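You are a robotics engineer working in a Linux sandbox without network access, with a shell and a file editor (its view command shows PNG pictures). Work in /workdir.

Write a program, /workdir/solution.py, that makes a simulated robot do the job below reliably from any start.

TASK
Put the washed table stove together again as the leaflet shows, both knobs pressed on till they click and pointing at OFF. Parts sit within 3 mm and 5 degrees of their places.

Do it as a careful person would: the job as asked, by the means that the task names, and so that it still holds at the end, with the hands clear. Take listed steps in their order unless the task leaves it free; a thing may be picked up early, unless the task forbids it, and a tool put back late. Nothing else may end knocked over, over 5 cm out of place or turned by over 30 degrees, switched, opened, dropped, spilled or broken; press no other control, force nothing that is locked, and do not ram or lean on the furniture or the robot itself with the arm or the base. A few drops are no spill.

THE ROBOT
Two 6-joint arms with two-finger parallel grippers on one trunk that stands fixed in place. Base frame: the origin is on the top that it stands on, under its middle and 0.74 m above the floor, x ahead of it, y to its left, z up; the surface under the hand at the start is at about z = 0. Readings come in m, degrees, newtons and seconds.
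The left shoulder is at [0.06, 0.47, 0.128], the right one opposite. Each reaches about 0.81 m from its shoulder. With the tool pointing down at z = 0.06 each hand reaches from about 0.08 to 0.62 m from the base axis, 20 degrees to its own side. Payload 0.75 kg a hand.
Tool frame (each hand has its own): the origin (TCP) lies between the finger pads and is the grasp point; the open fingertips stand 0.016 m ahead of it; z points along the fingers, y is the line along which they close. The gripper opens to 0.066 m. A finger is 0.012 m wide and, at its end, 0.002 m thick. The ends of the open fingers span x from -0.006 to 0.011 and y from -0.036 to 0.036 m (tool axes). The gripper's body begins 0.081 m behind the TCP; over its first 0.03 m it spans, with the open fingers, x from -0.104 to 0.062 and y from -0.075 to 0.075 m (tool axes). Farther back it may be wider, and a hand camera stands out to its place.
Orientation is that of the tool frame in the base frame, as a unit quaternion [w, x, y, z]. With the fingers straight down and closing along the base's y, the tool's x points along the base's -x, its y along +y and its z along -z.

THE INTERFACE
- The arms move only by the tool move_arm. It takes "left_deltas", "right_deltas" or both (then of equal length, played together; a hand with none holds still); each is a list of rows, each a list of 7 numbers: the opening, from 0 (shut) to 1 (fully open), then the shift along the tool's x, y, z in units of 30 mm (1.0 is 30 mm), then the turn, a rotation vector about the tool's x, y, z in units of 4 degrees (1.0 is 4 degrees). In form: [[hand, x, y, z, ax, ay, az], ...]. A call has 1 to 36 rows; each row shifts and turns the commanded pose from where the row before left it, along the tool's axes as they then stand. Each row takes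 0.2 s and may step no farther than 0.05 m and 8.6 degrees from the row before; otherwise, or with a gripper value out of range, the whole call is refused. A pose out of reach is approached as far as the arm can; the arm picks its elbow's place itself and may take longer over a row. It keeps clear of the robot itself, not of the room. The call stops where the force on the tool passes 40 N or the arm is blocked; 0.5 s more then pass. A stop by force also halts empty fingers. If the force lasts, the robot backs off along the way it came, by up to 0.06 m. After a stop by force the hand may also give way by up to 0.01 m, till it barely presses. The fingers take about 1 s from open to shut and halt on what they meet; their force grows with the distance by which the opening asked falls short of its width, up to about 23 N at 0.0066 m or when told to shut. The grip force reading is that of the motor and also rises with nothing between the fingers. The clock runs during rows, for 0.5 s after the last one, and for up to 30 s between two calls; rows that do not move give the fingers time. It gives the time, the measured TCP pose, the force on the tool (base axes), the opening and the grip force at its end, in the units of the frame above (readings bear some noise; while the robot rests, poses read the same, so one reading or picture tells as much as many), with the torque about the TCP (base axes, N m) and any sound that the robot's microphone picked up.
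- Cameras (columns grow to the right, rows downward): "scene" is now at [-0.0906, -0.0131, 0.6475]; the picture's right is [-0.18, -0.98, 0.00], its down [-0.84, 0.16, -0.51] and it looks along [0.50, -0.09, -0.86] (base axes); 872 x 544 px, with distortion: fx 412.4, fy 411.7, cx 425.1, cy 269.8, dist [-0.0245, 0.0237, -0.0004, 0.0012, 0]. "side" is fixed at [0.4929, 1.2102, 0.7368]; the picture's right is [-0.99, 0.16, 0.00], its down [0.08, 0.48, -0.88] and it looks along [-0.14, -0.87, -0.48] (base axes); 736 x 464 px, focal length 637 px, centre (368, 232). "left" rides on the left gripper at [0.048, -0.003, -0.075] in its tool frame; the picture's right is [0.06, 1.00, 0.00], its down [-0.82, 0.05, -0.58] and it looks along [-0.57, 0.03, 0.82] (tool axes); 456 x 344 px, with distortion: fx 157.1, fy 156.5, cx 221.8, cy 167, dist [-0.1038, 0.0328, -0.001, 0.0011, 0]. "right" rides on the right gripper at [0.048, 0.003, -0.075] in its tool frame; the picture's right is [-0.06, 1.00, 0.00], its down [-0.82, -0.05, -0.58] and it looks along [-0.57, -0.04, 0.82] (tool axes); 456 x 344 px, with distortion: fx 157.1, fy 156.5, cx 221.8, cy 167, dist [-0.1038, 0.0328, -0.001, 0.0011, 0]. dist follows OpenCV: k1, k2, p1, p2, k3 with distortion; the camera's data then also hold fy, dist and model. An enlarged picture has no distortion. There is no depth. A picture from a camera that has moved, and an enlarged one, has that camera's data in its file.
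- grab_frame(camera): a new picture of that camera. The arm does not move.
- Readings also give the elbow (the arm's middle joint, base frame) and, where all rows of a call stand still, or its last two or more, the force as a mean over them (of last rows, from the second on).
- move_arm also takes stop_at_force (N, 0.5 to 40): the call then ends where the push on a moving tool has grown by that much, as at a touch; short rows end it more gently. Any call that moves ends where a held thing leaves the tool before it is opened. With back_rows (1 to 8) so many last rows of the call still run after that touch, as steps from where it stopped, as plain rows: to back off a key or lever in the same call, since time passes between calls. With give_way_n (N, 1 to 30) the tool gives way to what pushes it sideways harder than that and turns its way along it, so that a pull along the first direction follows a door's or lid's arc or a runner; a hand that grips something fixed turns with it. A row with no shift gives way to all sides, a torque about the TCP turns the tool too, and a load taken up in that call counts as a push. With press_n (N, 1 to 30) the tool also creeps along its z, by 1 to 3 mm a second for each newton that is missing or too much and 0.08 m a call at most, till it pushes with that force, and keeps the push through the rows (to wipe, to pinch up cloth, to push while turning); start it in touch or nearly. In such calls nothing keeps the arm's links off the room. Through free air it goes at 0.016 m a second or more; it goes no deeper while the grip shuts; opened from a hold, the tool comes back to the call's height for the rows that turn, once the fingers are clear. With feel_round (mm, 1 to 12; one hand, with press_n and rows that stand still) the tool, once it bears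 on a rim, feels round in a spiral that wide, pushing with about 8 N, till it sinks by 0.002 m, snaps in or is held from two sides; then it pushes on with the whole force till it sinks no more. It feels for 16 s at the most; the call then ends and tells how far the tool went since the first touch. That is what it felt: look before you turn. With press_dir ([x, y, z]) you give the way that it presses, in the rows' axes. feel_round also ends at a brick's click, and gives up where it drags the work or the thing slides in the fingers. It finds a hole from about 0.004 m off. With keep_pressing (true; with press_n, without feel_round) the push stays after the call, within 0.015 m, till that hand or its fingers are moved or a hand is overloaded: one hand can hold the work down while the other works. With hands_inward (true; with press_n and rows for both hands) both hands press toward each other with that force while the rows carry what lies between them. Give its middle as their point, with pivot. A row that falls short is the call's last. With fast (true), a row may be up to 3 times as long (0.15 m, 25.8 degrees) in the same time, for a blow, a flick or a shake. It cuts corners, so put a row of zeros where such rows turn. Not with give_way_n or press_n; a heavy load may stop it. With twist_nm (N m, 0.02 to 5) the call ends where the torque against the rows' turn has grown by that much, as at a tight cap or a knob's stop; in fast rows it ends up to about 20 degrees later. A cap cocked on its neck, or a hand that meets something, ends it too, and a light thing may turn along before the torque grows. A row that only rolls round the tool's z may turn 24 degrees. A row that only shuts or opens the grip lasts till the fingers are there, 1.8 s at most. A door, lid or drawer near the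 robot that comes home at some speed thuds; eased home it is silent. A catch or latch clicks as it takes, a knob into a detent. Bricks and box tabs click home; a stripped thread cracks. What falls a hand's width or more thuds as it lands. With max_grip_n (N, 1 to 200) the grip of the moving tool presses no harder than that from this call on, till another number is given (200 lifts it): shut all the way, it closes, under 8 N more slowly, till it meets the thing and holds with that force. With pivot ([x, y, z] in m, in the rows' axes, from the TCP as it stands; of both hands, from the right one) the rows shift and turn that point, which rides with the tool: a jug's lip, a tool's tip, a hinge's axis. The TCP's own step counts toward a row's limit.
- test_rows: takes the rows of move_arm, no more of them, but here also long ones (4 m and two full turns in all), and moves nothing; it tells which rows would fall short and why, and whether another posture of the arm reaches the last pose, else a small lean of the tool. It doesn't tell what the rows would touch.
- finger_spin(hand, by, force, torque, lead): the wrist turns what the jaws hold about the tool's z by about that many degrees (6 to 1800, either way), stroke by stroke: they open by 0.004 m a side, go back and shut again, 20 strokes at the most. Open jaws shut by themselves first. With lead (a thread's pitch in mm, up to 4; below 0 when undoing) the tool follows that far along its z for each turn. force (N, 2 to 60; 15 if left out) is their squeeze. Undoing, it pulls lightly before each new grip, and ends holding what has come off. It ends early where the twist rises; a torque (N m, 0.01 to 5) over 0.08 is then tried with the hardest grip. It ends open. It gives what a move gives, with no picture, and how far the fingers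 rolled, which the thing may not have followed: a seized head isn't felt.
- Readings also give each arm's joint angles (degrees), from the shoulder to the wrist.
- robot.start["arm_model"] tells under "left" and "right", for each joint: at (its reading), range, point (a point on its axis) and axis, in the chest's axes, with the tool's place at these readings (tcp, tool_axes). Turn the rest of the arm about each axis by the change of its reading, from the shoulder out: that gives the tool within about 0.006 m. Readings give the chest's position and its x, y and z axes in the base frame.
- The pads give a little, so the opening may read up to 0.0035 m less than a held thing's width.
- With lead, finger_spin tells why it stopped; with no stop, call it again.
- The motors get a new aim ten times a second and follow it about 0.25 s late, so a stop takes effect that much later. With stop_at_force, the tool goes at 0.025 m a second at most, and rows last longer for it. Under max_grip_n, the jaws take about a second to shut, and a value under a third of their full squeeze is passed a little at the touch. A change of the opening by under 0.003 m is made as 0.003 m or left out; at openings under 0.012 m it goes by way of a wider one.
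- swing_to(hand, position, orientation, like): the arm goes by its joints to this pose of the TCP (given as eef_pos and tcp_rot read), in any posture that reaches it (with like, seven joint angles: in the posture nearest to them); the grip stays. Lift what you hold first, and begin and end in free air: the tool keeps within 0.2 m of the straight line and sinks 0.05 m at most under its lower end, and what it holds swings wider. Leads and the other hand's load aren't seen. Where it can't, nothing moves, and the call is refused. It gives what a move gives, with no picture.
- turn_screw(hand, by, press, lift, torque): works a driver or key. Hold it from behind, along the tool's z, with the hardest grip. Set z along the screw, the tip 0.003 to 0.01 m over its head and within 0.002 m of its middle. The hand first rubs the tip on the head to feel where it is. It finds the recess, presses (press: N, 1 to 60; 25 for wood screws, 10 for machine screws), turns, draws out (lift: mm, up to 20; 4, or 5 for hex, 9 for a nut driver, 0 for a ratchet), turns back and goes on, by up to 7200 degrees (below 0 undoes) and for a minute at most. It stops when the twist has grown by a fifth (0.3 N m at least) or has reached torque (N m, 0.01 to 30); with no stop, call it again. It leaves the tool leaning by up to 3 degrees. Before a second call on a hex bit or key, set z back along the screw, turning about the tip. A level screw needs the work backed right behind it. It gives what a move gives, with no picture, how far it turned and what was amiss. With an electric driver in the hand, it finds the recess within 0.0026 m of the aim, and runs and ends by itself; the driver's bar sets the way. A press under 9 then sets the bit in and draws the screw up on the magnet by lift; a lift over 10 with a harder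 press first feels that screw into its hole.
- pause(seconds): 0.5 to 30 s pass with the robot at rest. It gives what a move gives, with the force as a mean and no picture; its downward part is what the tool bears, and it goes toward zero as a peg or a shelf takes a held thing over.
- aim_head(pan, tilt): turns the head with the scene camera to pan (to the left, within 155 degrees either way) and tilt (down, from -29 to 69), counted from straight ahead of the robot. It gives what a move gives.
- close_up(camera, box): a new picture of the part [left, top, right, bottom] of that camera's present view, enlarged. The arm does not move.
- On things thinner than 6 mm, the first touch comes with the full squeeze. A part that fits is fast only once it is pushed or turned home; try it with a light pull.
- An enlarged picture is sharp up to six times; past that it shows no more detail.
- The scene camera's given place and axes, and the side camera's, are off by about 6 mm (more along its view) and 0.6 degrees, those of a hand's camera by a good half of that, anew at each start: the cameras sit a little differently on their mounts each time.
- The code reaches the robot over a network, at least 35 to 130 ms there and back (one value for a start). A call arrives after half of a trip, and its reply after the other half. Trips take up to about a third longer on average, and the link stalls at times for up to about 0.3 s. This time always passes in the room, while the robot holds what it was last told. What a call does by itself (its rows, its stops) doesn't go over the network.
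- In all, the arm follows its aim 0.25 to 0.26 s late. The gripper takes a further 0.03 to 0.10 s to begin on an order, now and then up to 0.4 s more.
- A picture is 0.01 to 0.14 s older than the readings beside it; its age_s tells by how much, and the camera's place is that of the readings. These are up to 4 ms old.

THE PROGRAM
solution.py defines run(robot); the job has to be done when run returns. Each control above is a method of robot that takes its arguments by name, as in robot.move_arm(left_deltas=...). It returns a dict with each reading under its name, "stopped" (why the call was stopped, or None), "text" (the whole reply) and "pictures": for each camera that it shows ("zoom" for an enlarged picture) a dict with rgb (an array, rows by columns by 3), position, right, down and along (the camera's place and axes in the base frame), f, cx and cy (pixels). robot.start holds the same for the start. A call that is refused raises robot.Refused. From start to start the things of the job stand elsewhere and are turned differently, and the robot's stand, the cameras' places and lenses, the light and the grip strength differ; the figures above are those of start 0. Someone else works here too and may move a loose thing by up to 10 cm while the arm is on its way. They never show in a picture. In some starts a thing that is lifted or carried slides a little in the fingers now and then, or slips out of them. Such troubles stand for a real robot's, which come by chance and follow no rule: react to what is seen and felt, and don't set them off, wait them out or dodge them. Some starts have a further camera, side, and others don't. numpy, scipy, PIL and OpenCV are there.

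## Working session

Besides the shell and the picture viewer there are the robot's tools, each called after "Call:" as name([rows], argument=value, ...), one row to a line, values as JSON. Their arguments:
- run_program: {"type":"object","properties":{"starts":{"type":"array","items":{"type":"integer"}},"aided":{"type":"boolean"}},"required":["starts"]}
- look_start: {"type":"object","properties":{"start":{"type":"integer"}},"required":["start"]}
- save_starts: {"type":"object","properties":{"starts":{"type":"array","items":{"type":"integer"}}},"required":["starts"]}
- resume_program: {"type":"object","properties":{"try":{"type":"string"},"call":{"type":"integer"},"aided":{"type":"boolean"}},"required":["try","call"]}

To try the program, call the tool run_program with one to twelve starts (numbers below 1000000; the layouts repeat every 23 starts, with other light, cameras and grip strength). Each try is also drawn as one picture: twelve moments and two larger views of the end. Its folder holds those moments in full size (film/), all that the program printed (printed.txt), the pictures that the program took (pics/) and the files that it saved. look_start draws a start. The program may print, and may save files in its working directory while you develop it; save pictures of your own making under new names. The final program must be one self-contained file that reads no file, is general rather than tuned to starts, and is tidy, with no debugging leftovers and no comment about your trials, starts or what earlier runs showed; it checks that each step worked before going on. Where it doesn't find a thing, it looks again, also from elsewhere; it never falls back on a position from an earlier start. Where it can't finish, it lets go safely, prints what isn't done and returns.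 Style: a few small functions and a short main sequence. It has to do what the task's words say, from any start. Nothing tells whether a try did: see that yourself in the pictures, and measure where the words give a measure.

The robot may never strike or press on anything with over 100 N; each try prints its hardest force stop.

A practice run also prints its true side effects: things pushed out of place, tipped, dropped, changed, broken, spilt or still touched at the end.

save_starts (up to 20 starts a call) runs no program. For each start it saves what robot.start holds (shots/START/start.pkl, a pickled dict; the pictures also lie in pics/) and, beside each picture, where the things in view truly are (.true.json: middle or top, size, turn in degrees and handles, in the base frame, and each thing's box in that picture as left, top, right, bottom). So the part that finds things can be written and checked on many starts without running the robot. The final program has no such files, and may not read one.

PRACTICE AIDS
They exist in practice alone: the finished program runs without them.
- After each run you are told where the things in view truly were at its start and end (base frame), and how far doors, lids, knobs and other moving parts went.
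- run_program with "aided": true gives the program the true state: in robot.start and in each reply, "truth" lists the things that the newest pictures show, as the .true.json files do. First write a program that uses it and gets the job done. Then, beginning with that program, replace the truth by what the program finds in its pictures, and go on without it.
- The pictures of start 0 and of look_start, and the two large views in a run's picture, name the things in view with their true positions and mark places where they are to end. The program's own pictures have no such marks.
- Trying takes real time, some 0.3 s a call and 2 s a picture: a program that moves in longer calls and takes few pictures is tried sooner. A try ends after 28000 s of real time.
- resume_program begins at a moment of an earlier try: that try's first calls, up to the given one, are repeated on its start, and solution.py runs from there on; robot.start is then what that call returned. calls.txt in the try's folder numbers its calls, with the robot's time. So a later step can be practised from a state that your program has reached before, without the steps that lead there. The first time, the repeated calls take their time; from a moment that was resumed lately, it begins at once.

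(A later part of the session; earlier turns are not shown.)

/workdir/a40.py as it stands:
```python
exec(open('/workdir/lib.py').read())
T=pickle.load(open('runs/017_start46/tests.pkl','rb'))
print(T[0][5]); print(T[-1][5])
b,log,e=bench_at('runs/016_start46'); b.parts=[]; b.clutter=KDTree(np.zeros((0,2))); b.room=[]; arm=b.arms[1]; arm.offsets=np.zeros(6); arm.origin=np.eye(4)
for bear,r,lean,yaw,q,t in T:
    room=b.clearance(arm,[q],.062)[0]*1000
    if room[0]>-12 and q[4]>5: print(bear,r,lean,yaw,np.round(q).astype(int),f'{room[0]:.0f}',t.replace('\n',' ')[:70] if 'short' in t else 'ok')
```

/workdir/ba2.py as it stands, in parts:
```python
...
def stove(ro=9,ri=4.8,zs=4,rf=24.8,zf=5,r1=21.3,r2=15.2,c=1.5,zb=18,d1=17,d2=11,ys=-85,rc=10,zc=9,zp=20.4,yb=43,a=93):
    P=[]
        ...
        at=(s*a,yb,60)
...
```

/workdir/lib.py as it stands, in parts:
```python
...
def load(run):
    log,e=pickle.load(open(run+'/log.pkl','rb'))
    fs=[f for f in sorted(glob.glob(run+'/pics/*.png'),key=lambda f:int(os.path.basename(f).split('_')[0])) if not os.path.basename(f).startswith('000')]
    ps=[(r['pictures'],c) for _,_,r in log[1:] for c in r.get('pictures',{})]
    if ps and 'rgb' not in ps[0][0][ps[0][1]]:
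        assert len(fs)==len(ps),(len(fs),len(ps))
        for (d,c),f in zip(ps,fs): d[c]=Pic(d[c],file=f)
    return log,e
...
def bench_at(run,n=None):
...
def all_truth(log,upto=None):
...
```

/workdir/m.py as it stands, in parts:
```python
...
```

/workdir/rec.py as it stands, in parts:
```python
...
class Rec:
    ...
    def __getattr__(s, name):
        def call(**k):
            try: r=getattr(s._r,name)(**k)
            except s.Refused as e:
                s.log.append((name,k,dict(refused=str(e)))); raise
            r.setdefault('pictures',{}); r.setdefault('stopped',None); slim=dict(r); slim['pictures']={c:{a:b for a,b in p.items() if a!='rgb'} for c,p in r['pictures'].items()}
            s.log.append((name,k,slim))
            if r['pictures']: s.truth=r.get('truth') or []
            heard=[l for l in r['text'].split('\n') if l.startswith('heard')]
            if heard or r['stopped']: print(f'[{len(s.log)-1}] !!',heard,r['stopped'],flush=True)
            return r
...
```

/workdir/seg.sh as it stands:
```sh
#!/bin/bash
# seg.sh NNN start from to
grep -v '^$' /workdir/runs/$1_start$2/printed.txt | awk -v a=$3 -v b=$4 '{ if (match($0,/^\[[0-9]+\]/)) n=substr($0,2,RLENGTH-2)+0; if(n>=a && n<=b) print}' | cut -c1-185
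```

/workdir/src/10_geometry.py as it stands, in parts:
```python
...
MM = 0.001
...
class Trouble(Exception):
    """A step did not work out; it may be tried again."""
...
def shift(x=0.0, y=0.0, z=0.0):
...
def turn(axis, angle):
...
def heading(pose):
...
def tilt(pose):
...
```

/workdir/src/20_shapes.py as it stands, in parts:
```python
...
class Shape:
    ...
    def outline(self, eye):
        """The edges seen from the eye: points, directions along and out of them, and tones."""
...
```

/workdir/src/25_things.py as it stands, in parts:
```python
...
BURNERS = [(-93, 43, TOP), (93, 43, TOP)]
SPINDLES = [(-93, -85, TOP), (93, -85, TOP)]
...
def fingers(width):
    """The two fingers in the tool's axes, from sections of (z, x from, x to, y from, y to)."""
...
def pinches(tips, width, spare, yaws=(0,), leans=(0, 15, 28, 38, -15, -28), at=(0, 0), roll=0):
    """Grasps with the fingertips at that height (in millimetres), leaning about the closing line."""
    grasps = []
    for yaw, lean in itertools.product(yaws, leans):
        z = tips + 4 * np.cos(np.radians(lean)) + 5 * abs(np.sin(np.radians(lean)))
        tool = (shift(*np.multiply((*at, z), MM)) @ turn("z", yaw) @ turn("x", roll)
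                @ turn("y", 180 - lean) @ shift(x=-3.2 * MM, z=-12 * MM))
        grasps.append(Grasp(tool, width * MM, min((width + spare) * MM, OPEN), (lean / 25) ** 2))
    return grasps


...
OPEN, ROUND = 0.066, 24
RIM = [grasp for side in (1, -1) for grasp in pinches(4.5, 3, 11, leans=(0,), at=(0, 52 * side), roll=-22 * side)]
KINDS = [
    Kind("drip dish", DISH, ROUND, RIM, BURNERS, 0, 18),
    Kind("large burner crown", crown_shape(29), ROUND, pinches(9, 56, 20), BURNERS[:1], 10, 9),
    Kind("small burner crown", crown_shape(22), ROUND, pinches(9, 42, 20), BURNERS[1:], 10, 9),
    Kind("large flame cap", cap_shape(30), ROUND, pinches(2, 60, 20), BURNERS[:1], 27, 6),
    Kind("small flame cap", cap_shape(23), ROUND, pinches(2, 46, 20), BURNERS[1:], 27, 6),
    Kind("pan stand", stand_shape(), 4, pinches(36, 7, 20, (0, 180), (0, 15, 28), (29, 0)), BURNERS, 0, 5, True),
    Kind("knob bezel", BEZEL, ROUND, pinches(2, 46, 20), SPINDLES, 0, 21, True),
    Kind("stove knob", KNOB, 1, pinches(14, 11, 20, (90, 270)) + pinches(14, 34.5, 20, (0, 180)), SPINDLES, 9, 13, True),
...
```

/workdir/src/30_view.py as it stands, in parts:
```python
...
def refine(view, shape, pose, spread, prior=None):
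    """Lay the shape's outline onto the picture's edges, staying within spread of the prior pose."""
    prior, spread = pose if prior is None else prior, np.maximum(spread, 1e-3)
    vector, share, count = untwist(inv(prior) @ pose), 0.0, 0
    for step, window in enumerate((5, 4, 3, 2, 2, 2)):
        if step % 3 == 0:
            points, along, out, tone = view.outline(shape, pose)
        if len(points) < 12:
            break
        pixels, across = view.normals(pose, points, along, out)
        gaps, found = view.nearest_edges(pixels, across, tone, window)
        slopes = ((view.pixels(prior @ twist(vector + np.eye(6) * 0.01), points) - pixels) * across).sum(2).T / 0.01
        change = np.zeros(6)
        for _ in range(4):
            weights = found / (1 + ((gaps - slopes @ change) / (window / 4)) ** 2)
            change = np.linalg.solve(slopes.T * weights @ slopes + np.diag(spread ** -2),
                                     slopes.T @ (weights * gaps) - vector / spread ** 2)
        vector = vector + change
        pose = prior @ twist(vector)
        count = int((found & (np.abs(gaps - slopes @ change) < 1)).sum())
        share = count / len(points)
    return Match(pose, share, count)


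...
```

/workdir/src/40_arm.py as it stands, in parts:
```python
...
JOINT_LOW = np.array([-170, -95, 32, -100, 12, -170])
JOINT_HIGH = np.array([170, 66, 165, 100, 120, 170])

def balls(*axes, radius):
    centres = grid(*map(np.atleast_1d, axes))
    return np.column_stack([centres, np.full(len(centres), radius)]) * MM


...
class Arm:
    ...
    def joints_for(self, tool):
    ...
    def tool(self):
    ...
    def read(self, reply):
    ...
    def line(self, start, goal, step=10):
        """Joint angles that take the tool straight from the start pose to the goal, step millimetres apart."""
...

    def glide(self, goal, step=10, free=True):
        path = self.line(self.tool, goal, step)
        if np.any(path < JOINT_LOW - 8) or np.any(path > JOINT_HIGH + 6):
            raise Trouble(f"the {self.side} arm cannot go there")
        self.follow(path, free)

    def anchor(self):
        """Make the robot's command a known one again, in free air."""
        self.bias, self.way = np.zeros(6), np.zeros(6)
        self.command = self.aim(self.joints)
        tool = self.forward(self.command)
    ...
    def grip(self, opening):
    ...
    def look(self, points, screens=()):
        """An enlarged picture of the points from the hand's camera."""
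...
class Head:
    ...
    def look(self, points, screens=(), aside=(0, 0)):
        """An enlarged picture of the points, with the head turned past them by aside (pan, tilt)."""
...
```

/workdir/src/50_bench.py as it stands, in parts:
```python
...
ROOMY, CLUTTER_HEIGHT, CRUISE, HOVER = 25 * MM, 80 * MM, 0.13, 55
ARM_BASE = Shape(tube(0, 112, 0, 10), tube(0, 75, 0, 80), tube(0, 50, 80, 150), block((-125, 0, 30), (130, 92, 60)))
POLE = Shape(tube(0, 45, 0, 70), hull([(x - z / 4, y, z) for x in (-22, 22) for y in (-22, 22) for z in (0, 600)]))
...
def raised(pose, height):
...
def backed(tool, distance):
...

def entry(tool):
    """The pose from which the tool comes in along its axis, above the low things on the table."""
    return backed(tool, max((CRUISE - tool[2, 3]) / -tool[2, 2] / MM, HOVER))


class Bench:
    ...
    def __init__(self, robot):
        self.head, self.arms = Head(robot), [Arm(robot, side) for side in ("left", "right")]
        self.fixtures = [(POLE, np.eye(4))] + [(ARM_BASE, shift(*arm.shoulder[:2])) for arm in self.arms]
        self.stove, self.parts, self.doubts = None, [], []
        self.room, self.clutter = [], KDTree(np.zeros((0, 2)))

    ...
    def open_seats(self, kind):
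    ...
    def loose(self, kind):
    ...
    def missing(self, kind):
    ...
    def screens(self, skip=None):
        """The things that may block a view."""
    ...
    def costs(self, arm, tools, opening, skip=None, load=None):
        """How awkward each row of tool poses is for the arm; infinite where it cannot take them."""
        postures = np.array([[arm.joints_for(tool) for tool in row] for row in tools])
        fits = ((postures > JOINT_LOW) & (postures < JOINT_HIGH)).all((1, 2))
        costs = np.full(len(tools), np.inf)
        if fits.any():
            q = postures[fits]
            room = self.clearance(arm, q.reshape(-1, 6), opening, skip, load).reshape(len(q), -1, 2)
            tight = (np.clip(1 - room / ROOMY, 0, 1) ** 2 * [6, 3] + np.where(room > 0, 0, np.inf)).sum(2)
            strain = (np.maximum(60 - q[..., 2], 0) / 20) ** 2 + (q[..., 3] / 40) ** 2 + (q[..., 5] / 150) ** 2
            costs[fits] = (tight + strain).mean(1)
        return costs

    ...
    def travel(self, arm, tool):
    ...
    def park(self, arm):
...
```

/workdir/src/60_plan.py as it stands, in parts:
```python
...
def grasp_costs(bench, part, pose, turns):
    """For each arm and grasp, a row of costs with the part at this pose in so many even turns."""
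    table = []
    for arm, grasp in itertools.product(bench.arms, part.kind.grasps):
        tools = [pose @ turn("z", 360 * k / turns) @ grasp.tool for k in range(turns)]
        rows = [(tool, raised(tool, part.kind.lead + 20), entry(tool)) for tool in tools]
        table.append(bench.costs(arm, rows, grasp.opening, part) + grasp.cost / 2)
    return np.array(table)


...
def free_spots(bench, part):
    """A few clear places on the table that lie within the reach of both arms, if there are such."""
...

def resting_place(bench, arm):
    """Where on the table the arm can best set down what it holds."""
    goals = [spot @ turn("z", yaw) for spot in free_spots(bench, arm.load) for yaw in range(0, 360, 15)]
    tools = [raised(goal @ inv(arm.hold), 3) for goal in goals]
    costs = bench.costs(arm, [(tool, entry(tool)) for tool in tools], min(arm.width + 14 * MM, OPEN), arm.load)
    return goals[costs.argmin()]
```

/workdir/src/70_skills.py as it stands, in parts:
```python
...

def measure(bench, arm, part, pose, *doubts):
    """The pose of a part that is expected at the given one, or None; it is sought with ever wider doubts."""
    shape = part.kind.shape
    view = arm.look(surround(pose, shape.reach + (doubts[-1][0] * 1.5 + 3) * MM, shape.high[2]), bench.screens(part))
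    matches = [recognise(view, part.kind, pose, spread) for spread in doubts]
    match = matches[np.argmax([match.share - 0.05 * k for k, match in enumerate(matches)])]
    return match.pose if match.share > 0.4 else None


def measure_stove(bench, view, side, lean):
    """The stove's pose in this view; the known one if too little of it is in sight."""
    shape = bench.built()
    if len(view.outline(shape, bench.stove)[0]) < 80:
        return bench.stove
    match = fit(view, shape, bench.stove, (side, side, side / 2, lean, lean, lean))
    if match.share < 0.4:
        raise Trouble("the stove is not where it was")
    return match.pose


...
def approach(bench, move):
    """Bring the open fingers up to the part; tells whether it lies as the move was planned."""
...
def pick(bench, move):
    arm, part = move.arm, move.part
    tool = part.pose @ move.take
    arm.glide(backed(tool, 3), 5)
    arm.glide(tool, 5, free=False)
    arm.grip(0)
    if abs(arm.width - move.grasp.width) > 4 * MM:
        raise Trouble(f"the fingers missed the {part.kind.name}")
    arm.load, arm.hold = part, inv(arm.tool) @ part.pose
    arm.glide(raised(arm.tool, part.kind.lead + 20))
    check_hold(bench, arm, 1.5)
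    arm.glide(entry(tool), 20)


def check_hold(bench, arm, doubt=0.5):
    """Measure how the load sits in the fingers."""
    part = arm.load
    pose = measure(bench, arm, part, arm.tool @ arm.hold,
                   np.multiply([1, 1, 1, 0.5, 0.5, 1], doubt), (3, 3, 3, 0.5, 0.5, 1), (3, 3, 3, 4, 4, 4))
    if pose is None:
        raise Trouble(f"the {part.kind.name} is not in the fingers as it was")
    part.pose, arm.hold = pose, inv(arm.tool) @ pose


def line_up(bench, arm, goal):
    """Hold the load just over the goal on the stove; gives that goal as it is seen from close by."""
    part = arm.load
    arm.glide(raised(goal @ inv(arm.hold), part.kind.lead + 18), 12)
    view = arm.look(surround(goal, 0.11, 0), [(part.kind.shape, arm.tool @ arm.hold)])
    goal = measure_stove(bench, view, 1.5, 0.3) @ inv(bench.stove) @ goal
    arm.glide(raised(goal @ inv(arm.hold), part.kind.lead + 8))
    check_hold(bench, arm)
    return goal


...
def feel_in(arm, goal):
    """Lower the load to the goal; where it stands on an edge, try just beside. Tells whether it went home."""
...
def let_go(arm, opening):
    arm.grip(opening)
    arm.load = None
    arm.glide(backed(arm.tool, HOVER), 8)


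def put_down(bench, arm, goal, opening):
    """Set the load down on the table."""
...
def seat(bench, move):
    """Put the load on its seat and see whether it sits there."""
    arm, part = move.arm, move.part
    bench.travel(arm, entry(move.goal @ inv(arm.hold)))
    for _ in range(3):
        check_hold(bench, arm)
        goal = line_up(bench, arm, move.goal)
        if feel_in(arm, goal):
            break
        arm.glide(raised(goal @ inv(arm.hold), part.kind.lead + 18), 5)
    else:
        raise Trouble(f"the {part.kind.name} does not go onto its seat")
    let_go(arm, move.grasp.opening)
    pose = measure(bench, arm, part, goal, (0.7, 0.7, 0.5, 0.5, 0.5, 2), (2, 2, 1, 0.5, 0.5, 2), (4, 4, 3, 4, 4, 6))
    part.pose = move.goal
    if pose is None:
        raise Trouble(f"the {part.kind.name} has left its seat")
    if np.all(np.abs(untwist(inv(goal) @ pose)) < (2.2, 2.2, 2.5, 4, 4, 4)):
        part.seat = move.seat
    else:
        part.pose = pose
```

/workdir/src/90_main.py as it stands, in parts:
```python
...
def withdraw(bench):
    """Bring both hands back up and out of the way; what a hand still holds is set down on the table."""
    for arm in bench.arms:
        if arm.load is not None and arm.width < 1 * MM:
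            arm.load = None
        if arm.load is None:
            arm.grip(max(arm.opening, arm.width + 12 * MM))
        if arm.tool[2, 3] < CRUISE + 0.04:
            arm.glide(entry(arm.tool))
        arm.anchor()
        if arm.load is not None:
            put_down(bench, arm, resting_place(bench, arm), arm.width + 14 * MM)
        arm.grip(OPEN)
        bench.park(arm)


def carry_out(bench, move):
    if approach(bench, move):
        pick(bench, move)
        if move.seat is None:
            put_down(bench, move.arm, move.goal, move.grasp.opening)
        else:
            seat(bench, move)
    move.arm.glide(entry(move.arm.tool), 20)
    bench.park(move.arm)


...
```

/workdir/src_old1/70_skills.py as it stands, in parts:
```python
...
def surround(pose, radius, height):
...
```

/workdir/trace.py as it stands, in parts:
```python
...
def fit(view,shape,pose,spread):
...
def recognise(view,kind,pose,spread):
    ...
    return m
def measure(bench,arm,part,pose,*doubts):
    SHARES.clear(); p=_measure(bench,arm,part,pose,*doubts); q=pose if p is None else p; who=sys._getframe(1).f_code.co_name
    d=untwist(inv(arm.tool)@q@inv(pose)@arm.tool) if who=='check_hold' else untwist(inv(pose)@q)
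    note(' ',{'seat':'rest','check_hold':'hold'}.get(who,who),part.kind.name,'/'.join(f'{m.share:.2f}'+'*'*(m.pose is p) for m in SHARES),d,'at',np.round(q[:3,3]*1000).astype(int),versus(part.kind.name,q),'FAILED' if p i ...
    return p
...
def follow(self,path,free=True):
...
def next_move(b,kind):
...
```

```bash
cd /workdir && python3 a40.py 2>&1 | cut -c1-400 | head -90
```

```text
right hand would fall short: row 3, 4 (row 3: the arm would meet the robot's body; short by 0.057 m and 0.0 degrees; no clear posture reaches the last pose from here)
every row is in reach
-30 0.11 0 0 [-30 -34 164   0  50   0] -7 right hand would fall short: row 3, 4 (row 3: the arm would meet the r
-30 0.11 28 180 [ -30   -7  149    0   65 -168] 1 right hand would fall short: row 4 (row 4: the arm would meet the robo
-30 0.11 -15 0 [-30 -18 155   0  57   0] 19 right hand would fall short: row 3, 4 (row 3: the arm would meet the r
-30 0.11 -28 0 [-30  -5 148   0  65   0] 23 ok
-30 0.13 0 0 [-30 -28 161   0  47   0] 10 right hand would fall short: row 4 (row 4: the arm would meet the robo
-30 0.13 0 90 [-29 -29 161   0  48 -89] -4 right hand would fall short: row 3, 4 (row 3: the arm would meet the r
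-30 0.13 15 90 [ -52  -24  160   18   51 -124] -4 right hand would fall short: row 3, 4 (row 3: the arm would meet the r
-30 0.13 28 90 [ -67  -15  158   26   58 -145] -4 right hand would fall short: row 3, 4 (row 3: the arm would meet the r
-30 0.13 28 180 [ -30   -3  145    0   66 -168] 21 ok
-30 0.13 -15 0 [-30 -13 152   0  57   0] 19 ok
-30 0.13 -15 90 [ -6 -23 160 -18  51 -54] -4 right hand would fall short: row 3, 4 (row 3: the arm would meet the r
-30 0.13 -28 0 [-30  -2 145   0  65   0] 28 ok
-30 0.13 -28 90 [  8 -13 157 -26  57 -33] -4 right hand would fall short: row 3, 4 (row 3: the arm would meet the r
-30 0.15 0 0 [-30 -23 157   0  46   0] 10 ok
-30 0.15 0 90 [-29 -24 158   0  46 -89] 10 right hand would fall short: row 3, 4 (row 3: the arm would meet the r
-30 0.15 15 0 [-30 -37 167   0  35   0] -6 right hand would fall short: row 3, 4 (row 3: the arm would meet the r
-30 0.15 15 90 [ -49  -20  157   19   50 -122] 4 right hand would fall short: row 3, 4 (row 3: the arm would meet the r
-30 0.15 15 180 [ -30  -11  149    0   57 -168] 5 ok
-30 0.15 28 90 [ -63  -12  155   28   57 -143] 4 right hand would fall short: row 3, 4 (row 3: the arm would meet the r
-30 0.15 28 180 [ -30    0  141    0   67 -168] 28 ok
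-30 0.15 -15 0 [-30 -10 148   0  57   0] 28 ok
-30 0.15 -15 90 [ -9 -19 157 -19  49 -56] 5 right hand would fall short: row 3, 4 (row 3: the arm would meet the r
-30 0.15 -28 0 [-30   1 140   0  66   0] 28 ok
-30 0.15 -28 90 [  4 -10 154 -28  56 -36] 4 right hand would fall short: row 3, 4 (row 3: the arm would meet the r
-30 0.17 0 0 [-30 -18 154   0  44   0] 28 ok
-30 0.17 0 90 [-29 -19 154   0  45 -89] 11 right hand would fall short: row 3, 4 (row 3: the arm would meet the r
-30 0.17 15 0 [-30 -30 164   0  32   0] 2 right hand would fall short: row 4 (row 4: the arm would meet the robo
-30 0.17 15 90 [ -47  -16  154   19   48 -121] 13 right hand would fall short: row 3, 4 (row 3: the arm would meet the r
-30 0.17 15 180 [ -30   -8  145    0   57 -168] 25 ok
-30 0.17 28 90 [ -60   -9  151   30   56 -141] 15 right hand would fall short: row 3, 4 (row 3: the arm would meet the r
-30 0.17 28 180 [ -30    3  137    0   68 -168] 28 ok
-30 0.17 -15 0 [-30  -6 144   0  57   0] 28 ok
-30 0.17 -15 90 [-11 -15 153 -19  48 -58] 12 right hand would fall short: row 3, 4 (row 3: the arm would meet the r
-30 0.17 -28 0 [-30   4 136   0  67   0] 28 ok
-30 0.17 -28 90 [  1  -7 151 -29  55 -38] 15 right hand would fall short: row 3, 4 (row 3: the arm would meet the r
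-30 0.19 0 0 [-30 -14 150   0  44   0] 28 ok
-30 0.19 0 90 [-29 -15 151   0  44 -89] 28 ok
-30 0.19 0 180 [ -30  -15  151    0   44 -168] 8 ok
-30 0.19 15 0 [-30 -25 160   0  29   0] 17 right hand would fall short: row 4 (row 4: the arm would meet the robo
-30 0.19 15 90 [ -45  -12  150   20   48 -119] 28 ok
-30 0.19 15 180 [ -30   -4  141    0   58 -168] 28 ok
-30 0.19 28 0 [-30 -33 170   0  15   0] -5 right hand would fall short: row 3, 4 (row 3: the arm would meet the r
-30 0.19 28 90 [ -57   -6  148   31   55 -139] 28 ok
-30 0.19 28 180 [ -30    6  133    0   69 -168] 28 ok
-30 0.19 -15 0 [-30  -3 140   0  58   0] 28 ok
-30 0.19 -15 90 [-13 -11 150 -20  48 -59] 28 ok
-30 0.19 -28 0 [-30   7 132   0  69   0] 28 ok
-30 0.19 -28 90 [ -2  -5 148 -30  55 -40] 28 ok
-30 0.22 0 0 [-30  -9 145   0  44   0] 28 ok
-30 0.22 0 90 [-29  -9 145   0  44 -89] 28 ok
-30 0.22 0 180 [ -30  -10  146    0   44 -168] 17 ok
-30 0.22 15 0 [-30 -18 155   0  28   0] 28 ok
-30 0.22 15 90 [ -43   -7  144   20   48 -117] 28 ok
-30 0.22 15 180 [-30   1 135   0  59 168] 28 ok
-30 0.22 28 0 [-30 -24 165   0  11   0] 25 right hand would fall short: row 3, 4 (row 3: the arm would meet the r
-30 0.22 28 90 [ -54   -1  143   32   55 -136] 28 ok
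-30 0.22 28 180 [-30  10 127   0  71 168] 28 ok
-30 0.22 -15 0 [-30   2 134   0  59   0] 28 ok
-30 0.22 -15 90 [-15  -6 144 -20  48 -61] 28 ok
-30 0.22 -15 180 [-30 -19 156   0  27 168] -11 right hand would fall short: row 4 (row 4: the arm would meet the robo
-30 0.22 -28 0 [-30  11 126   0  71   0] 28 ok
-30 0.22 -28 90 [ -5   0 142 -31  55 -43] 28 ok
40 0.11 0 0 [ 40 -34 164   0  50   0] -7 right hand would fall short: row 3, 4 (row 3: the arm would meet the r
40 0.11 -15 0 [ 40 -18 155   0  57   0] 19 right hand would fall short: row 3, 4 (row 3: the arm would meet the r
40 0.11 -28 0 [ 40  -5 148   0  65   0] 23 ok
40 0.13 0 0 [ 40 -28 161   0  47   0] 10 right hand would fall short: row 4 (row 4: the arm would meet the robo
40 0.13 -15 0 [ 40 -13 152   0  57   0] 19 ok
40 0.13 -28 0 [ 40  -2 145   0  65   0] 28 ok
40 0.15 0 0 [ 40 -23 157   0  46   0] 10 ok
40 0.15 15 0 [ 40 -37 167   0  35   0] -6 right hand would fall short: row 4 (row 4: the arm would meet the robo
40 0.15 -15 0 [ 40 -10 148   0  57   0] 28 ok
40 0.15 -28 0 [  40    1  140    0   66    0] 28 ok
40 0.17 0 0 [ 40 -18 154   0  44   0] 28 ok
40 0.17 15 0 [ 40 -30 164   0  32   0] 2 right hand would fall short: row 4 (row 4: the arm would meet the robo
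40 0.17 -15 0 [ 40  -6 144   0  57   0] 28 ok
40 0.17 -28 0 [  40    4  136    0   67    0] 28 ok
40 0.19 0 0 [ 40 -14 150   0  44   0] 28 ok
40 0.19 15 0 [ 40 -25 160   0  29   0] 17 right hand would fall short: row 4 (row 4: the arm would meet the robo
40 0.19 28 0 [ 40 -33 170   0  15   0] -5 right hand would fall short: row 3, 4 (row 3: the arm would meet the r
40 0.19 -15 0 [ 40  -3 140   0  58   0] 28 ok
40 0.19 -28 0 [  40    7  132    0   69    0] 22 ok
40 0.22 0 0 [ 40  -9 145   0  44   0] 28 ok
40 0.22 15 0 [ 40 -18 155   0  28   0] 28 ok
40 0.22 28 0 [ 40 -24 165   0  11   0] 25 right hand would fall short: row 4 (row 4: the arm would meet the robo
40 0.22 -15 0 [  40    2  134    0   59    0] 25 ok
40 0.22 -28 0 [  40   11  126    0   71    0] 4 ok
```

```bash
cd /workdir && ./seg.sh 016 46 200 232 | head -30; ./seg.sh 016 39 420 460 | head -30; ./seg.sh 016 38 270 290 | head; ./seg.sh 016 38 355 382 | head -30
```

```text
[201]   hold large burner crown 0.64*/0.64/0.63 [ 0.2  0.2  0.1 -0.1  0.1 -0.1] at [ 132  333   28] err [ 1.4  1.5  1.4] tilt 1.0/1 
[204]   hold large burner crown 0.63*/0.62/0.62 [-0.1 -0.0  0.0  0.0  0.0  0.0] at [335 -68 115] err [ 0.1  1.1 -0.5] tilt 0.4/0 
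[206]   fit stove 0.93 153 [-0.2 -0.2  0.5  0.1 -0.2 -0.1] at [265 -42   0] -178.1
[208]   hold large burner crown 0.64*/0.65/0.65 [ 0.0  0.0 -0.0  0.0 -0.0  0.0] at [359 -80  86] err [ 1.1  1.7 -0.4] tilt 0.5/1 
[210]     move 1 [-0.7  0.2 -0.4] F [ 1.7 -3.8  3.0] w 55.0
[211]     move 2 [-0.1 -0.2 -0.1] F [ 1.8 -4.6  2.7] w 55.0
[212]     move 2 [ 0.2 -0.2  0.8] F [-0.2 -1.4  3.5] w 55.0
[213]     move 3 [ 0.3 -0.5  1.8] F [-0.8 -0.8  4.8] w 55.0
[214]     move 1 [-0.6  0.7  1.0] F [  3.9 -12.2  -4.5] w 55.0
[217]   rest large burner crown 0.78*/0.78/0.78 [ 1.1 -1.0 -1.0 -0.1  0.0  0.0] at [358 -81  69] err [-0.6  0.6 -0.7] tilt 0.2/0 
[219] ==== small burner crown right cost 1.2 grasp 4 seat 0 from [ 169.0 -560.0   -0.0] cpu 0.5
[222]   approach small burner crown 0.83*/0.83 [ 3.3  0.9 -0.4  0.0 -0.0  0.0] at [ 172 -559   -1] err [ 3.9  2.7 -0.7] tilt 0.0/0 
[224]   approach small burner crown 0.85*/0.85 [-0.8 -0.1  0.1  0.1 -0.1 -0.0] at [ 171 -559   -1] err [ 3.0  2.6 -0.5] tilt 0.1/0 
[227]     move 4 [ 4.3 -0.1 17.3] F [ 0.6 -1.5 -0.8] w 62.2
Looking again: the fingers missed the small burner crown.
[421]   see large flame cap 0.35 21 at [ 468  617    0] err [115.8 287.3  -0.1] tilt 0.0/0
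[423]   see large flame cap 0.19 7 at [ 369 -338    0] err [  17.0 -667.6    0.0] tilt 0.0/0
[425]   see knob bezel 0.70 81 at [ 611 -409    0] err [-1.3  0.5  0.6] tilt 0.1/0
[427]   see knob bezel 0.72 83 at [ 628  338    0] err [-1.3 -0.3  0.4] tilt 0.1/0
[429]   see knob bezel 0.40 46 at [ 179 -590    0] err [-433.1 -180.3    0.5] tilt 0.1/0
[431]   see knob bezel 0.37 43 at [ 620 -168    0] err [   8.3  242.2    0.4] tilt 0.0/0
[433]   see small flame cap 0.96 49 at [ 179 -591    0] err [-0.9  1.3  0.1] tilt 0.1/0
[435]   see small flame cap 0.71 20 at [ 394 -194   60] err [ 213.9  398.0   59.9] tilt 0.0/0
[437]   see small flame cap 0.24 12 at [ 621  102    0] err [440.9 693.7  -0.1] tilt 0.0/0
[439] SURVEY missing [] corner [ 770.0 -690.0] cpu 36
[439] ==== large flame cap left cost 1.5 grasp 1 seat 0 from [ 351.0  330.0    0.0] cpu 0.4
[442]   approach large flame cap 0.98*/0.98 [-0.4  1.1  0.4 -0.1 -0.1 -0.0] at [ 351  331    0] err [-1.4  0.7  0.5] tilt 0.2/0 
[444]   approach large flame cap 0.93*/0.93 [-0.2 -0.7 -0.2 -0.1  0.0  0.0] at [ 350  330    0] err [-1.6  0.1  0.3] tilt 0.2/0 
[447]     move 1 [ 0.4  0.3 -0.1] F [ 0.9 -0.3  5.1] w 65.9
[450]   hold large flame cap 0.86*/0.88/0.86 [ 0.1  0.5  0.2 -0.1 -0.1  0.0] at [ 352  331   26] err [-1.7  1.3  0.6] tilt 0.7/0 
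[453]   hold large flame cap 0.74*/0.67/0.62 [-0.1 -0.0  0.1  0.0 -0.0 -0.0] at [ 377    5  137] err [ 0.4  0.4  0.3] tilt 0.1/1 
[455]   fit stove 0.77 182 [-0.5  0.1 -0.0 -0.1  0.1 -0.0] at [348 -99   0] -90.2
[457]   hold large flame cap 0.65*/0.53/0.57 [-0.1  0.0  0.1 -0.0  0.0  0.0] at [392  -6  99] err [-0.3  0.4  0.7] tilt 0.4/1 
[459]     move 4 [ 0.6  0.9  0.1] F [ 10.3 -16.4   0.3] w 58.6
[460]     move 2 [ 0.3  0.7 -0.8] F [-3.7  7.0  1.1] w 58.6
[270]   rest large flame cap 0.86*/0.86/0.88 [ 0.3  0.3  0.1 -0.1 -0.0  0.0] at [ 332   39   87] err [ 0.3 -0.3 -0.2] tilt 0.1/0 
[272] ==== small flame cap right cost 2.2 grasp 4 seat 0 from [ 379.0 -557.0    0.0] cpu 0.4
[275]   approach small flame cap 0.96*/0.92 [ 4.4  3.1 -1.8 -0.0  0.0  0.0] at [ 383 -553   -2] err [ 4.2  3.6 -1.7] tilt 0.1/0 
[277]   approach small flame cap 0.96*/0.96 [-0.8 -0.3  0.6  0.0  0.0 -0.0] at [ 382 -554   -1] err [ 3.5  3.3 -1.2] tilt 0.1/0 
[280]     move 1 [-0.2 -0.0 -0.3] F [ 1.4  1.1  4.5] w 65.8
[283]   hold small flame cap 0.96*/0.96/0.96 [-0.1  0.7 -0.1  0.0 -0.1  0.0] at [ 382 -554   24] err [ 4.2  3.8 -0.8] tilt 0.2/0 
[284] !! [] stopped in row 6 (right hand): the held thing left the tool; the commanded pose is now the measured one
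Looking again: the right arm was held up (stopped in row 6 (right hand): the held thing left the tool; the commanded pose is now the measured one).
[355]   see small flame cap 0.21 7 at [ 328 -409    0] err [-109.6  159.7    0.2] tilt 0.0/180
[357] SURVEY missing [] corner [ 720.0 -640.0] cpu 38
[357] ==== small flame cap right cost 2.0 grasp 4 seat 0 from [ 439.0 -570.0    0.0] cpu 0.4
[360]   approach small flame cap 0.92*/0.94 [ 3.4  5.0  0.3 -0.0  0.0  0.0] at [ 442 -565    0] err [ 4.2  4.4  0.4] tilt 0.2/180 
[362]   approach small flame cap 0.96*/0.96 [-0.9 -0.5  0.6  0.0 -0.0 -0.0] at [ 441 -565    1] err [ 3.3  3.9  1.0] tilt 0.2/180 
[365]     move 1 [-0.4  0.5 -1.3] F [-4.4  0.7  2.4] w 65.5
[368]   hold small flame cap 0.91*/0.91/0.91 [ 0.4  0.5  0.3 -0.1 -0.1 -0.0] at [ 441 -566   25] err [ 4.1  4.0  0.2] tilt 0.3/179 
[371]   hold small flame cap 0.89*/0.89/0.89 [ 0.0 -0.0  0.1  0.0  0.0  0.0] at [ 338 -133  141] err [ 1.9  1.9  2.3] tilt 0.1/180 
[373]   fit stove 0.96 307 [-0.8  1.1  0.5  0.1  0.1  0.0] at [290 -53   0] -90.2
[375]   hold small flame cap 0.89*/0.89/0.91 [-0.0 -0.0  0.2  0.0  0.0  0.0] at [ 332 -147  101] err [ 1.4  1.4  2.8] tilt 0.2/180 
[377]     move 2 [-0.1  0.1  1.9] F [ 2.4  4.1  9.7] w 44.0
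[378]     move 3 [ 0.1  0.3  5.4] F [  4.1   4.7  14.6] w 44.0
[378]   blocked small flame cap [ 0.1  0.3  6.4]
[380]     move 2 [ 0.5  0.5  2.0] F [  6.7   7.8  11.5] w 44.0
[381]     move 3 [ 0.6  0.6  5.4] F [  4.6   6.3  15.1] w 44.0
[381]   blocked small flame cap [ 0.6  0.6  6.4]
```

```bash
cd /workdir && cp -r src src_old3 && python3 - <<'EOF'
import re
def sub(f,a,b):
    s=open(f).read(); assert s.count(a)==1,(f,a,s.count(a)); open(f,'w').write(s.replace(a,b))
f='src/25_things.py'
sub(f,"z = tips + 4 * np.cos","z = tips + 10 * np.cos")
sub(f,"@ shift(x=-3.2 * MM, z=-12 * MM))","@ shift(x=-3.2 * MM, z=-6 * MM))")
sub(f,"pinches(4.5, 3, 11, leans=(0,), at=(0, 52 * side), roll=-22 * side)","pinches(4, 3, 11, leans=(0,), at=(0, 54.2 * side), roll=-22 * side)")
sub(f,"pinches(9, 56, 20)","pinches(3, 56, 20)")
sub(f,"pinches(9, 42, 20)","pinches(3, 42, 20)")
sub(f,"pinches(2, 60, 20)","pinches(-1.2, 60, 20)")
sub(f,"pinches(2, 46, 20), BURNERS","pinches(-1.2, 46, 20), BURNERS")
sub(f,"pinches(2, 46, 20), SPINDLES","pinches(-1.2, 46, 20), SPINDLES")
sub(f,"(0, 15, 28), (29, 0))","(0, 15, 28), (30, 0))")
f='src/40_arm.py'
sub(f,'''    def glide(self, goal, step=10, free=True):
        path = self.line(self.tool, goal, step)
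        if np.any(path < JOINT_LOW - 8) or np.any(path > JOINT_HIGH + 6):
            raise Trouble(f"the {self.side} arm cannot go there")
        self.follow(path, free)
''','''    def glide(self, goal, step=10, free=True):
        path = self.line(self.tool, goal, step)
        if not all(map(reachable, path)):
            raise Trouble(f"the {self.side} arm cannot go there")
        self.follow(path, free)

    def retreat(self, goal, step=20):
        """Go toward the goal as far as the joints allow."""
        self.follow(list(itertools.takewhile(reachable, self.line(self.tool, goal, step))) or [self.joints])
''')
sub(f,'''def balls(*axes, radius):''','''def reachable(q):
    return np.all((q > JOINT_LOW - 8) & (q < JOINT_HIGH + 6))


def balls(*axes, radius):''')
f='src/50_bench.py'
sub(f,'''def entry(tool):
    """The pose from which the tool comes in along its axis, above the low things on the table."""
    return backed(tool, max((CRUISE - tool[2, 3]) / -tool[2, 2] / MM, HOVER))''','''def entry(tool, least=HOVER):
    """The pose from which the tool comes in along its axis, above the low things on the table."""
    return backed(tool, max((CRUISE - tool[2, 3]) / max(-tool[2, 2], 0.5) / MM, least))''')
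sub(f,"self.stove, self.parts, self.doubts = None, [], []","self.stove, self.parts, self.doubts, self.setbacks = None, [], [], []")
sub(f,'''            strain = (np.maximum(60 - q[..., 2], 0) / 20) ** 2 + (q[..., 3] / 40) ** 2 + (q[..., 5] / 150) ** 2
''','''            strain = (((q - np.clip(q, EASY_LOW, EASY_HIGH)) / EASY_SCALE) ** 2).sum(2)
''')
sub(f,'''ARM_BASE = Shape''','''EASY_LOW, EASY_HIGH, EASY_SCALE = (-180, -180, 60, 0, 0, 0), (180, 180, 139, 0, 180, 0), (1, 1, 20, 40, 1, 150)
ARM_BASE = Shape''')
s=open(f).read()
s=s.replace('''EASY_LOW, EASY_HIGH, EASY_SCALE = (-180, -180, 60, 0, 0, 0), (180, 180, 139, 0, 180, 0), (1, 1, 20, 40, 1, 150)\n''','')
s=s.replace('''            strain = (((q - np.clip(q, EASY_LOW, EASY_HIGH)) / EASY_SCALE) ** 2).sum(2)
''','''            elbow = np.maximum((60 - q[..., 2]) / 20, (q[..., 2] - 139) / 4).clip(0)
            strain = elbow ** 2 + (q[..., 3] / 40) ** 2 + (q[..., 5] / 150) ** 2
''')
open(f,'w').write(s)
f='src/60_plan.py'
sub(f,'''        table.append(bench.costs(arm, rows, grasp.opening, part) + grasp.cost / 2)''','''        dislike = grasp.cost + bench.setbacks.count((arm, grasp)) ** 2
        table.append(bench.costs(arm, rows, grasp.opening, part) + dislike / 2)''')
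s=open(f).read(); i=s.index('def resting_place')
s=s[:i]+'''def easiest(bench, arm, places, turns):
    """The place and turn in which the arm can best let go of its load, as it now sits in the fingers."""
    goals = [place @ turn("z", 360 * k / turns) for place in places for k in range(turns)]
    tools = [goal @ inv(arm.hold) for goal in goals]
    rows = [(raised(tool, 3), raised(tool, arm.load.kind.lead + 20), entry(tool)) for tool in tools]
    costs = bench.costs(arm, rows, min(arm.width + 14 * MM, OPEN), arm.load)
    if costs.min() == np.inf:
        raise Trouble(f"the {arm.load.kind.name} cannot be put there as it is held")
    return goals[costs.argmin()]


'''
open(f,'w').write(s)
f='src/70_skills.py'
sub(f,'''def measure(bench, arm, part, pose, *doubts):
    """The pose of a part that is expected at the given one, or None; it is sought with ever wider doubts."""
    shape = part.kind.shape
    view = arm.look(surround(pose, shape.reach + (doubts[-1][0] * 1.5 + 3) * MM, shape.high[2]), bench.screens(part))
    matches = [recognise(view, part.kind, pose, spread) for spread in doubts]
    match = matches[np.argmax([match.share - 0.05 * k for k, match in enumerate(matches)])]
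''','''def measure(bench, arm, part, pose, *doubts, others=()):
    """The pose of a part, or None. It is sought round the given pose with ever wider doubts, then round the others."""
    shape = part.kind.shape
    view = arm.look(surround(pose, shape.reach + (doubts[-1][0] * 1.5 + 3) * MM, shape.high[2]), bench.screens(part))
    matches = [recognise(view, part.kind, pose, spread) for spread in doubts]
    matches += [recognise(view, part.kind, other, doubts[-1]) for other in others]
    match = matches[np.argmax([match.share - 0.05 * min(k, 2.5) for k, match in enumerate(matches)])]
''')
sub(f,'''    if len(view.outline(shape, bench.stove)[0]) < 80:
        return bench.stove
    match = fit(view, shape, bench.stove, (side, side, side / 2, lean, lean, lean))
    if match.share < 0.4:
        raise Trouble("the stove is not where it was")
    return match.pose
''','''    sight = len(view.outline(shape, bench.stove)[0])
    match = fit(view, shape, bench.stove, (side, side, side / 2, lean, lean, lean))
    if sight > 150 and match.share < 0.4:
        raise Trouble("the stove is not where it was")
    return match.pose if sight > 80 and match.share > 0.4 else bench.stove
''')
sub(f,'''    arm.glide(tool, 5, free=False)
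    arm.grip(0)
''','''    arm.glide(tool, 5, free=False)
    if norm((arm.tool - tool)[:3, 3]) > 6 * MM:
        raise Trouble(f"the fingers do not get down to the {part.kind.name}")
    arm.grip(0)
''')
sub(f,"    arm.glide(entry(tool), 20)\n","    arm.retreat(entry(tool))\n")
sub(f,'''    """Measure how the load sits in the fingers."""
    part = arm.load
    pose = measure(bench, arm, part, arm.tool @ arm.hold,
                   np.multiply([1, 1, 1, 0.5, 0.5, 1], doubt), (3, 3, 3, 0.5, 0.5, 1), (3, 3, 3, 4, 4, 4))
    if pose is None:
        raise Trouble(f"the {part.kind.name} is not in the fingers as it was")
    part.pose, arm.hold = pose, inv(arm.tool) @ pose
''','''    """Measure how the load sits in the fingers; tells whether it is tilted as before."""
    part, before, pinch = arm.load, arm.hold, shift(3 * MM, 0, 12 * MM)
    swung = [arm.tool @ pinch @ turn("y", angle) @ inv(pinch) @ before for angle in (-22, -11, 11, 22)]
    pose = measure(bench, arm, part, arm.tool @ before, np.multiply([1, 1, 1, 0.5, 0.5, 1], doubt),
                   (3, 3, 3, 0.5, 0.5, 1), (3, 3, 3, 4, 4, 4), others=swung)
    if pose is None:
        raise Trouble(f"the {part.kind.name} is not in the fingers as it was")
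    part.pose, arm.hold = pose, inv(arm.tool) @ pose
    return tilt(inv(before) @ arm.hold) < 4
''')
sub(f,'''    """Hold the load just over the goal on the stove; gives that goal as it is seen from close by."""''','''    """Hold the load just over the goal on the stove; gives that goal as it is seen from close by."""''')
sub(f,"    arm.glide(backed(arm.tool, HOVER), 8)\n","    arm.retreat(backed(arm.tool, HOVER), 8)\n")
sub(f,'''    bench.travel(arm, entry(move.goal @ inv(arm.hold)))
    for _ in range(3):
        check_hold(bench, arm)
        goal = line_up(bench, arm, move.goal)
        if feel_in(arm, goal):
            break
        arm.glide(raised(goal @ inv(arm.hold), part.kind.lead + 18), 5)
''','''    for _ in range(4):
        goal = easiest(bench, arm, [move.goal], part.kind.turns)
        bench.travel(arm, entry(goal @ inv(arm.hold)))
        if check_hold(bench, arm):
            goal = line_up(bench, arm, goal)
            if check_hold(bench, arm) and feel_in(arm, goal):
                break
            arm.retreat(raised(arm.tool, part.kind.lead + 10), 5)
''')
sub(f,'''part.kind.lead + 8))
    check_hold(bench, arm)
    return goal''','''part.kind.lead + 8))
    return goal''')
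f='src/90_main.py'
sub(f,"            arm.glide(entry(arm.tool))\n","            arm.retreat(entry(arm.tool), 10)\n")
sub(f,"put_down(bench, arm, resting_place(bench, arm), arm.width + 14 * MM)","put_down(bench, arm, easiest(bench, arm, free_spots(bench, arm.load), ROUND), arm.width + 14 * MM)")
sub(f,'''    if approach(bench, move):
        pick(bench, move)
        if move.seat is None:
            put_down(bench, move.arm, move.goal, move.grasp.opening)
        else:
            seat(bench, move)
    move.arm.glide(entry(move.arm.tool), 20)
    bench.park(move.arm)
''','''    """Make the move; if it fails, its grasp is liked less from then on."""
    bench.setbacks.append((move.arm, move.grasp))
    if approach(bench, move):
        pick(bench, move)
        if move.seat is None:
            put_down(bench, move.arm, move.goal, move.grasp.opening)
        else:
            seat(bench, move)
    bench.setbacks.pop()
    move.arm.retreat(entry(move.arm.tool, 0))
    bench.park(move.arm)
''')
sub('trace.py','''def measure(bench,arm,part,pose,*doubts):
    SHARES.clear(); p=_measure(bench,arm,part,pose,*doubts)''','''def measure(bench,arm,part,pose,*doubts,**kw):
    SHARES.clear(); p=_measure(bench,arm,part,pose,*doubts,**kw)''')
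sub('rec.py','''        def call(**k):
''','''        def call(**k):
            if len(s.log)>1000: raise RuntimeError('dev cap on calls')
''')
EOF
./build.sh rec.py trace.py && cat > a41.py <<'EOF'
exec(open('/workdir/lib.py').read())
import time
for run in sorted(glob.glob('runs/014*')+glob.glob('runs/015*')+glob.glob('runs/016*')):
    log,e=pickle.load(open(run+'/log.pkl','rb')); ks=sorted(e['states'])
    b,log,e=bench_at(run,ks[1]); out=[]
    for kind in KINDS:
        while b.open_seats(kind):
            try: m=next_move(b,kind)
            except Trouble as t: out.append('XXX '+kind.name); break
            q=m.arm.joints_for(m.part.pose@m.take)
            out.append(f"{m.arm.side[0]}{kind.grasps.index(m.grasp)}:{m.cost:.1f}"+('R' if m.seat is None else '')+(f'(q{q[2]:.0f})' if q[2]>143 else ''))
            m.part.pose=m.goal; m.part.seat=m.seat
    print(run[5:],' '.join(out))
EOF
python3 a41.py
```

```text
Traceback (most recent call last):
  File "/workdir/a41.py", line 5, in <module>
    b,log,e=bench_at(run,ks[1]); out=[]
                         ~~^^^
IndexError: list index out of range
```

```bash
cd /workdir && sed -i 's/ks=sorted(e\[.states.\])/ks=sorted(e["states"])\n    if len(ks)<2: continue/' a41.py && python3 a41.py; tail -5 src/60_plan.py | cat -A | tail -4; tail -3 src/70_skills.py
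```

```text
015_start29 r1:1.8 r0:1.9 r2:2.8 r0:0.8 l1:8.2R r0:1.5 r1:1.9 r0:0.7 l4:6.5R r3:0.6 l1:1.9 r4:2.6 r7:1.1 l1:1.6
015_start30 r1:1.8 l0:2.6 l0:1.2 r0:1.3 l4:2.9(q143) r0:1.5 r0:0.5 l3:0.8 r0:1.7 l0:1.8 r4:2.4 l8:3.2
015_start31 l1:1.9 r1:2.2 l2:3.1 r4:2.9(q144) l2:3.7 r1:1.8 l0:0.5 r0:0.7 r0:1.7 l1:2.0 l0:1.2 r22:2.4
015_start32 r0:1.8 l0:2.0 l0:1.2(q143) r4:1.4 l0:1.6 r0:2.0 r0:0.5 l3:0.7 r0:1.7 l5:4.1(q144) r4:2.1 l14:3.0
016_start33 l0:1.9 r1:2.0 l1:1.0 r0:0.8 l1:2.1 r5:5.7(q147) r0:0.5 l4:1.4 l0:1.9 r4:2.6 l0:0.8 r18:1.4
016_start34 l0:1.9 r0:2.1 l0:7.1R r1:1.1 r0:1.0 l0:8.5R r1:2.0 r0:2.6 r0:0.7 l4:1.7 l0:1.7 r4:2.9 r7:1.2 l22:5.7
016_start35 r1:1.8 l0:2.0 l2:3.7 r0:0.9 l2:2.9 r5:3.3 r3:0.7 l3:0.8 l1:2.2 r4:4.9 l1:0.9 r19:3.0
016_start36 r0:1.8 l0:2.2 l0:0.9 r0:0.8 l0:1.7 r5:3.1 r0:0.5 l3:0.8 l4:2.8(q144) r5:4.1 r1:1.3 l6:1.9
016_start37 l1:1.9 r0:2.1 l0:7.0R r1:1.0 r4:1.5 l0:8.3R r1:1.9 r0:1.8 r0:0.7 l5:2.8 r0:1.7 l0:2.3 r23:3.6 XXX stove knob
016_start38 l1:2.0 r1:2.4 l4:1.6 r4:1.2 l0:1.5 r4:2.6 r0:0.5 l3:0.7 r0:1.8 l1:2.0 l12:0.7 XXX stove knob
016_start39 l1:1.9 r1:1.9 l5:3.0 r5:3.0(q143) l1:1.9 r5:4.7(q144) r0:0.5 l4:1.4 l1:2.0 r1:2.0 l0:0.4 r1:1.5
016_start40 l0:2.2(q143) r1:2.3 l0:0.8 r5:2.6 l4:3.9(q146) r0:1.5 r0:0.5 l3:0.7 l0:1.8 r0:1.8 l0:0.6 r20:2.7
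016_start41 l0:1.8 r1:1.9 l1:1.7 r0:0.8 l1:1.9 r1:1.8 r0:0.5 l4:1.3 l0:1.8 r0:2.1 l12:0.9 r16:3.1
016_start42 r1:1.8 l1:2.3 l0:0.7 r2:3.1 l4:2.0 r5:4.8 l3:0.5 r3:0.8 l2:3.3 r5:3.6 l7:0.7 r1:1.3
016_start46 r1:1.9 l1:2.0 l5:3.1 r5:3.9(q146) l2:3.9 r0:1.5 r0:0.8 l4:1.1 r0:1.7 l1:1.9 l4:1.4 r3:10.9R l18:1.2
016_start47 r0:2.2 l0:2.2 l4:1.4 r0:0.8 l4:2.8 r0:1.5 r3:0.5 l3:0.7 l0:1.8 r4:2.1 l14:2.6 r18:4.0
        raise Trouble(f"the {arm.load.kind.name} cannot be put there as it is held")$
    return goals[costs.argmin()]$
$
$
    else:
        part.pose = pose
```

```bash
cd /workdir && cat > a42.py <<'EOF'
exec(open('/workdir/lib.py').read())
for run in ['runs/016_start37','runs/016_start38']:
    log,e=pickle.load(open(run+'/log.pkl','rb')); ks=sorted(e['states'])
    b,log,e=bench_at(run,ks[1]); kind=KINDS[-1]
    print(run,b.missing(kind),[np.round(p.pose[:3,3]*1000) for p in b.loose(kind)], np.round(b.stove[:3,3]*1000),heading(b.stove))
    print([ (np.round(t['centre']*1000),t['yaw']) for t in all_truth(log,ks[1]) if t['name']=='stove knob'])
    for p in b.loose(kind):
        print(grasp_costs(b,p,p.pose,1).ravel())
EOF
python3 a42.py; grep -h SURVEY runs/016_start3[78]/printed.txt | head
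```

```text
runs/016_start37 0 [array([660.0, 100.0,  -0.0]), array([ 502.0, -709.0,   -0.0])] [ 289.0 -157.0    0.0] 170.81488579321382
[(array([ 1.0,  0.0,  0.0, ...,  1.0,  0.0,  0.0], shape=(3000,)), -129.0), (array([ 0.0, -1.0,  0.0, ...,  0.0, -1.0,  0.0], shape=(3000,)), -53.0)]
[ inf  inf  inf  inf  inf  inf  inf  inf  inf  inf  inf  inf  inf  inf  inf  inf  inf  inf  inf  inf  inf  inf  inf  inf  inf  inf  inf  inf  inf  inf  inf  inf  inf
  inf  inf  inf  inf  inf  inf  inf  inf  inf  inf  inf  inf  inf  inf  inf]
[ inf  inf  inf  inf  inf  inf  inf  inf  inf  inf  inf  inf  inf  inf  inf  inf  inf  inf  inf  inf  inf  inf  inf  inf  inf  inf  inf  inf  inf  inf  inf  inf  inf
  inf  inf  inf  inf  inf  inf  4.1  inf  inf  inf  inf  inf  inf  3.4  2.7]
runs/016_start38 0 [array([478.0, 349.0,  -1.0]), array([ 624.0, -308.0,   -0.0])] [289.0 -54.0   0.0] -90.19952044445168
[(array([ 0.0,  0.0,  0.0, ...,  0.0,  0.0,  0.0], shape=(3000,)), -49.0), (array([ 1.0, -0.0,  0.0, ...,  1.0, -0.0,  0.0], shape=(3000,)), -48.0)]
[ 0.2  0.6  1.8  4.4  0.4  1.0  0.8  1.1  1.8  2.9  0.9  3.7  0.4  0.6  1.7  3.7  0.9  inf  1.2  1.5  2.6  inf  1.3  2.1  inf  inf  inf  inf  inf  inf  inf  inf  inf
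  inf  inf  inf  inf  inf  inf  inf  inf  inf  inf  inf  inf  inf  inf  inf]
[ inf  inf  inf  inf  inf  inf  inf  inf  inf  inf  inf  inf  inf  inf  inf  inf  inf  inf  inf  inf  inf  inf  inf  inf  inf  inf  inf  inf  inf  inf  inf  inf  inf
  inf  inf  inf  inf  inf  inf  inf  inf  inf  inf  inf  inf  inf  inf  inf]
[110] SURVEY missing [] corner [ 775.0 -790.0] cpu 44
[108] SURVEY missing [] corner [ 720.0 -640.0] cpu 44
[357] SURVEY missing [] corner [ 720.0 -640.0] cpu 38
[529] SURVEY missing [] corner [ 720.0 -640.0] cpu 37
[605] SURVEY missing [] corner [ 720.0 -640.0] cpu 40
[681] SURVEY missing [] corner [ 720.0 -640.0] cpu 38
[757] SURVEY missing [] corner [ 720.0 -640.0] cpu 38
[833] SURVEY missing [] corner [ 720.0 -640.0] cpu 39
[909] SURVEY missing [] corner [ 720.0 -640.0] cpu 36
[985] SURVEY missing [] corner [ 720.0 -640.0] cpu 36
```

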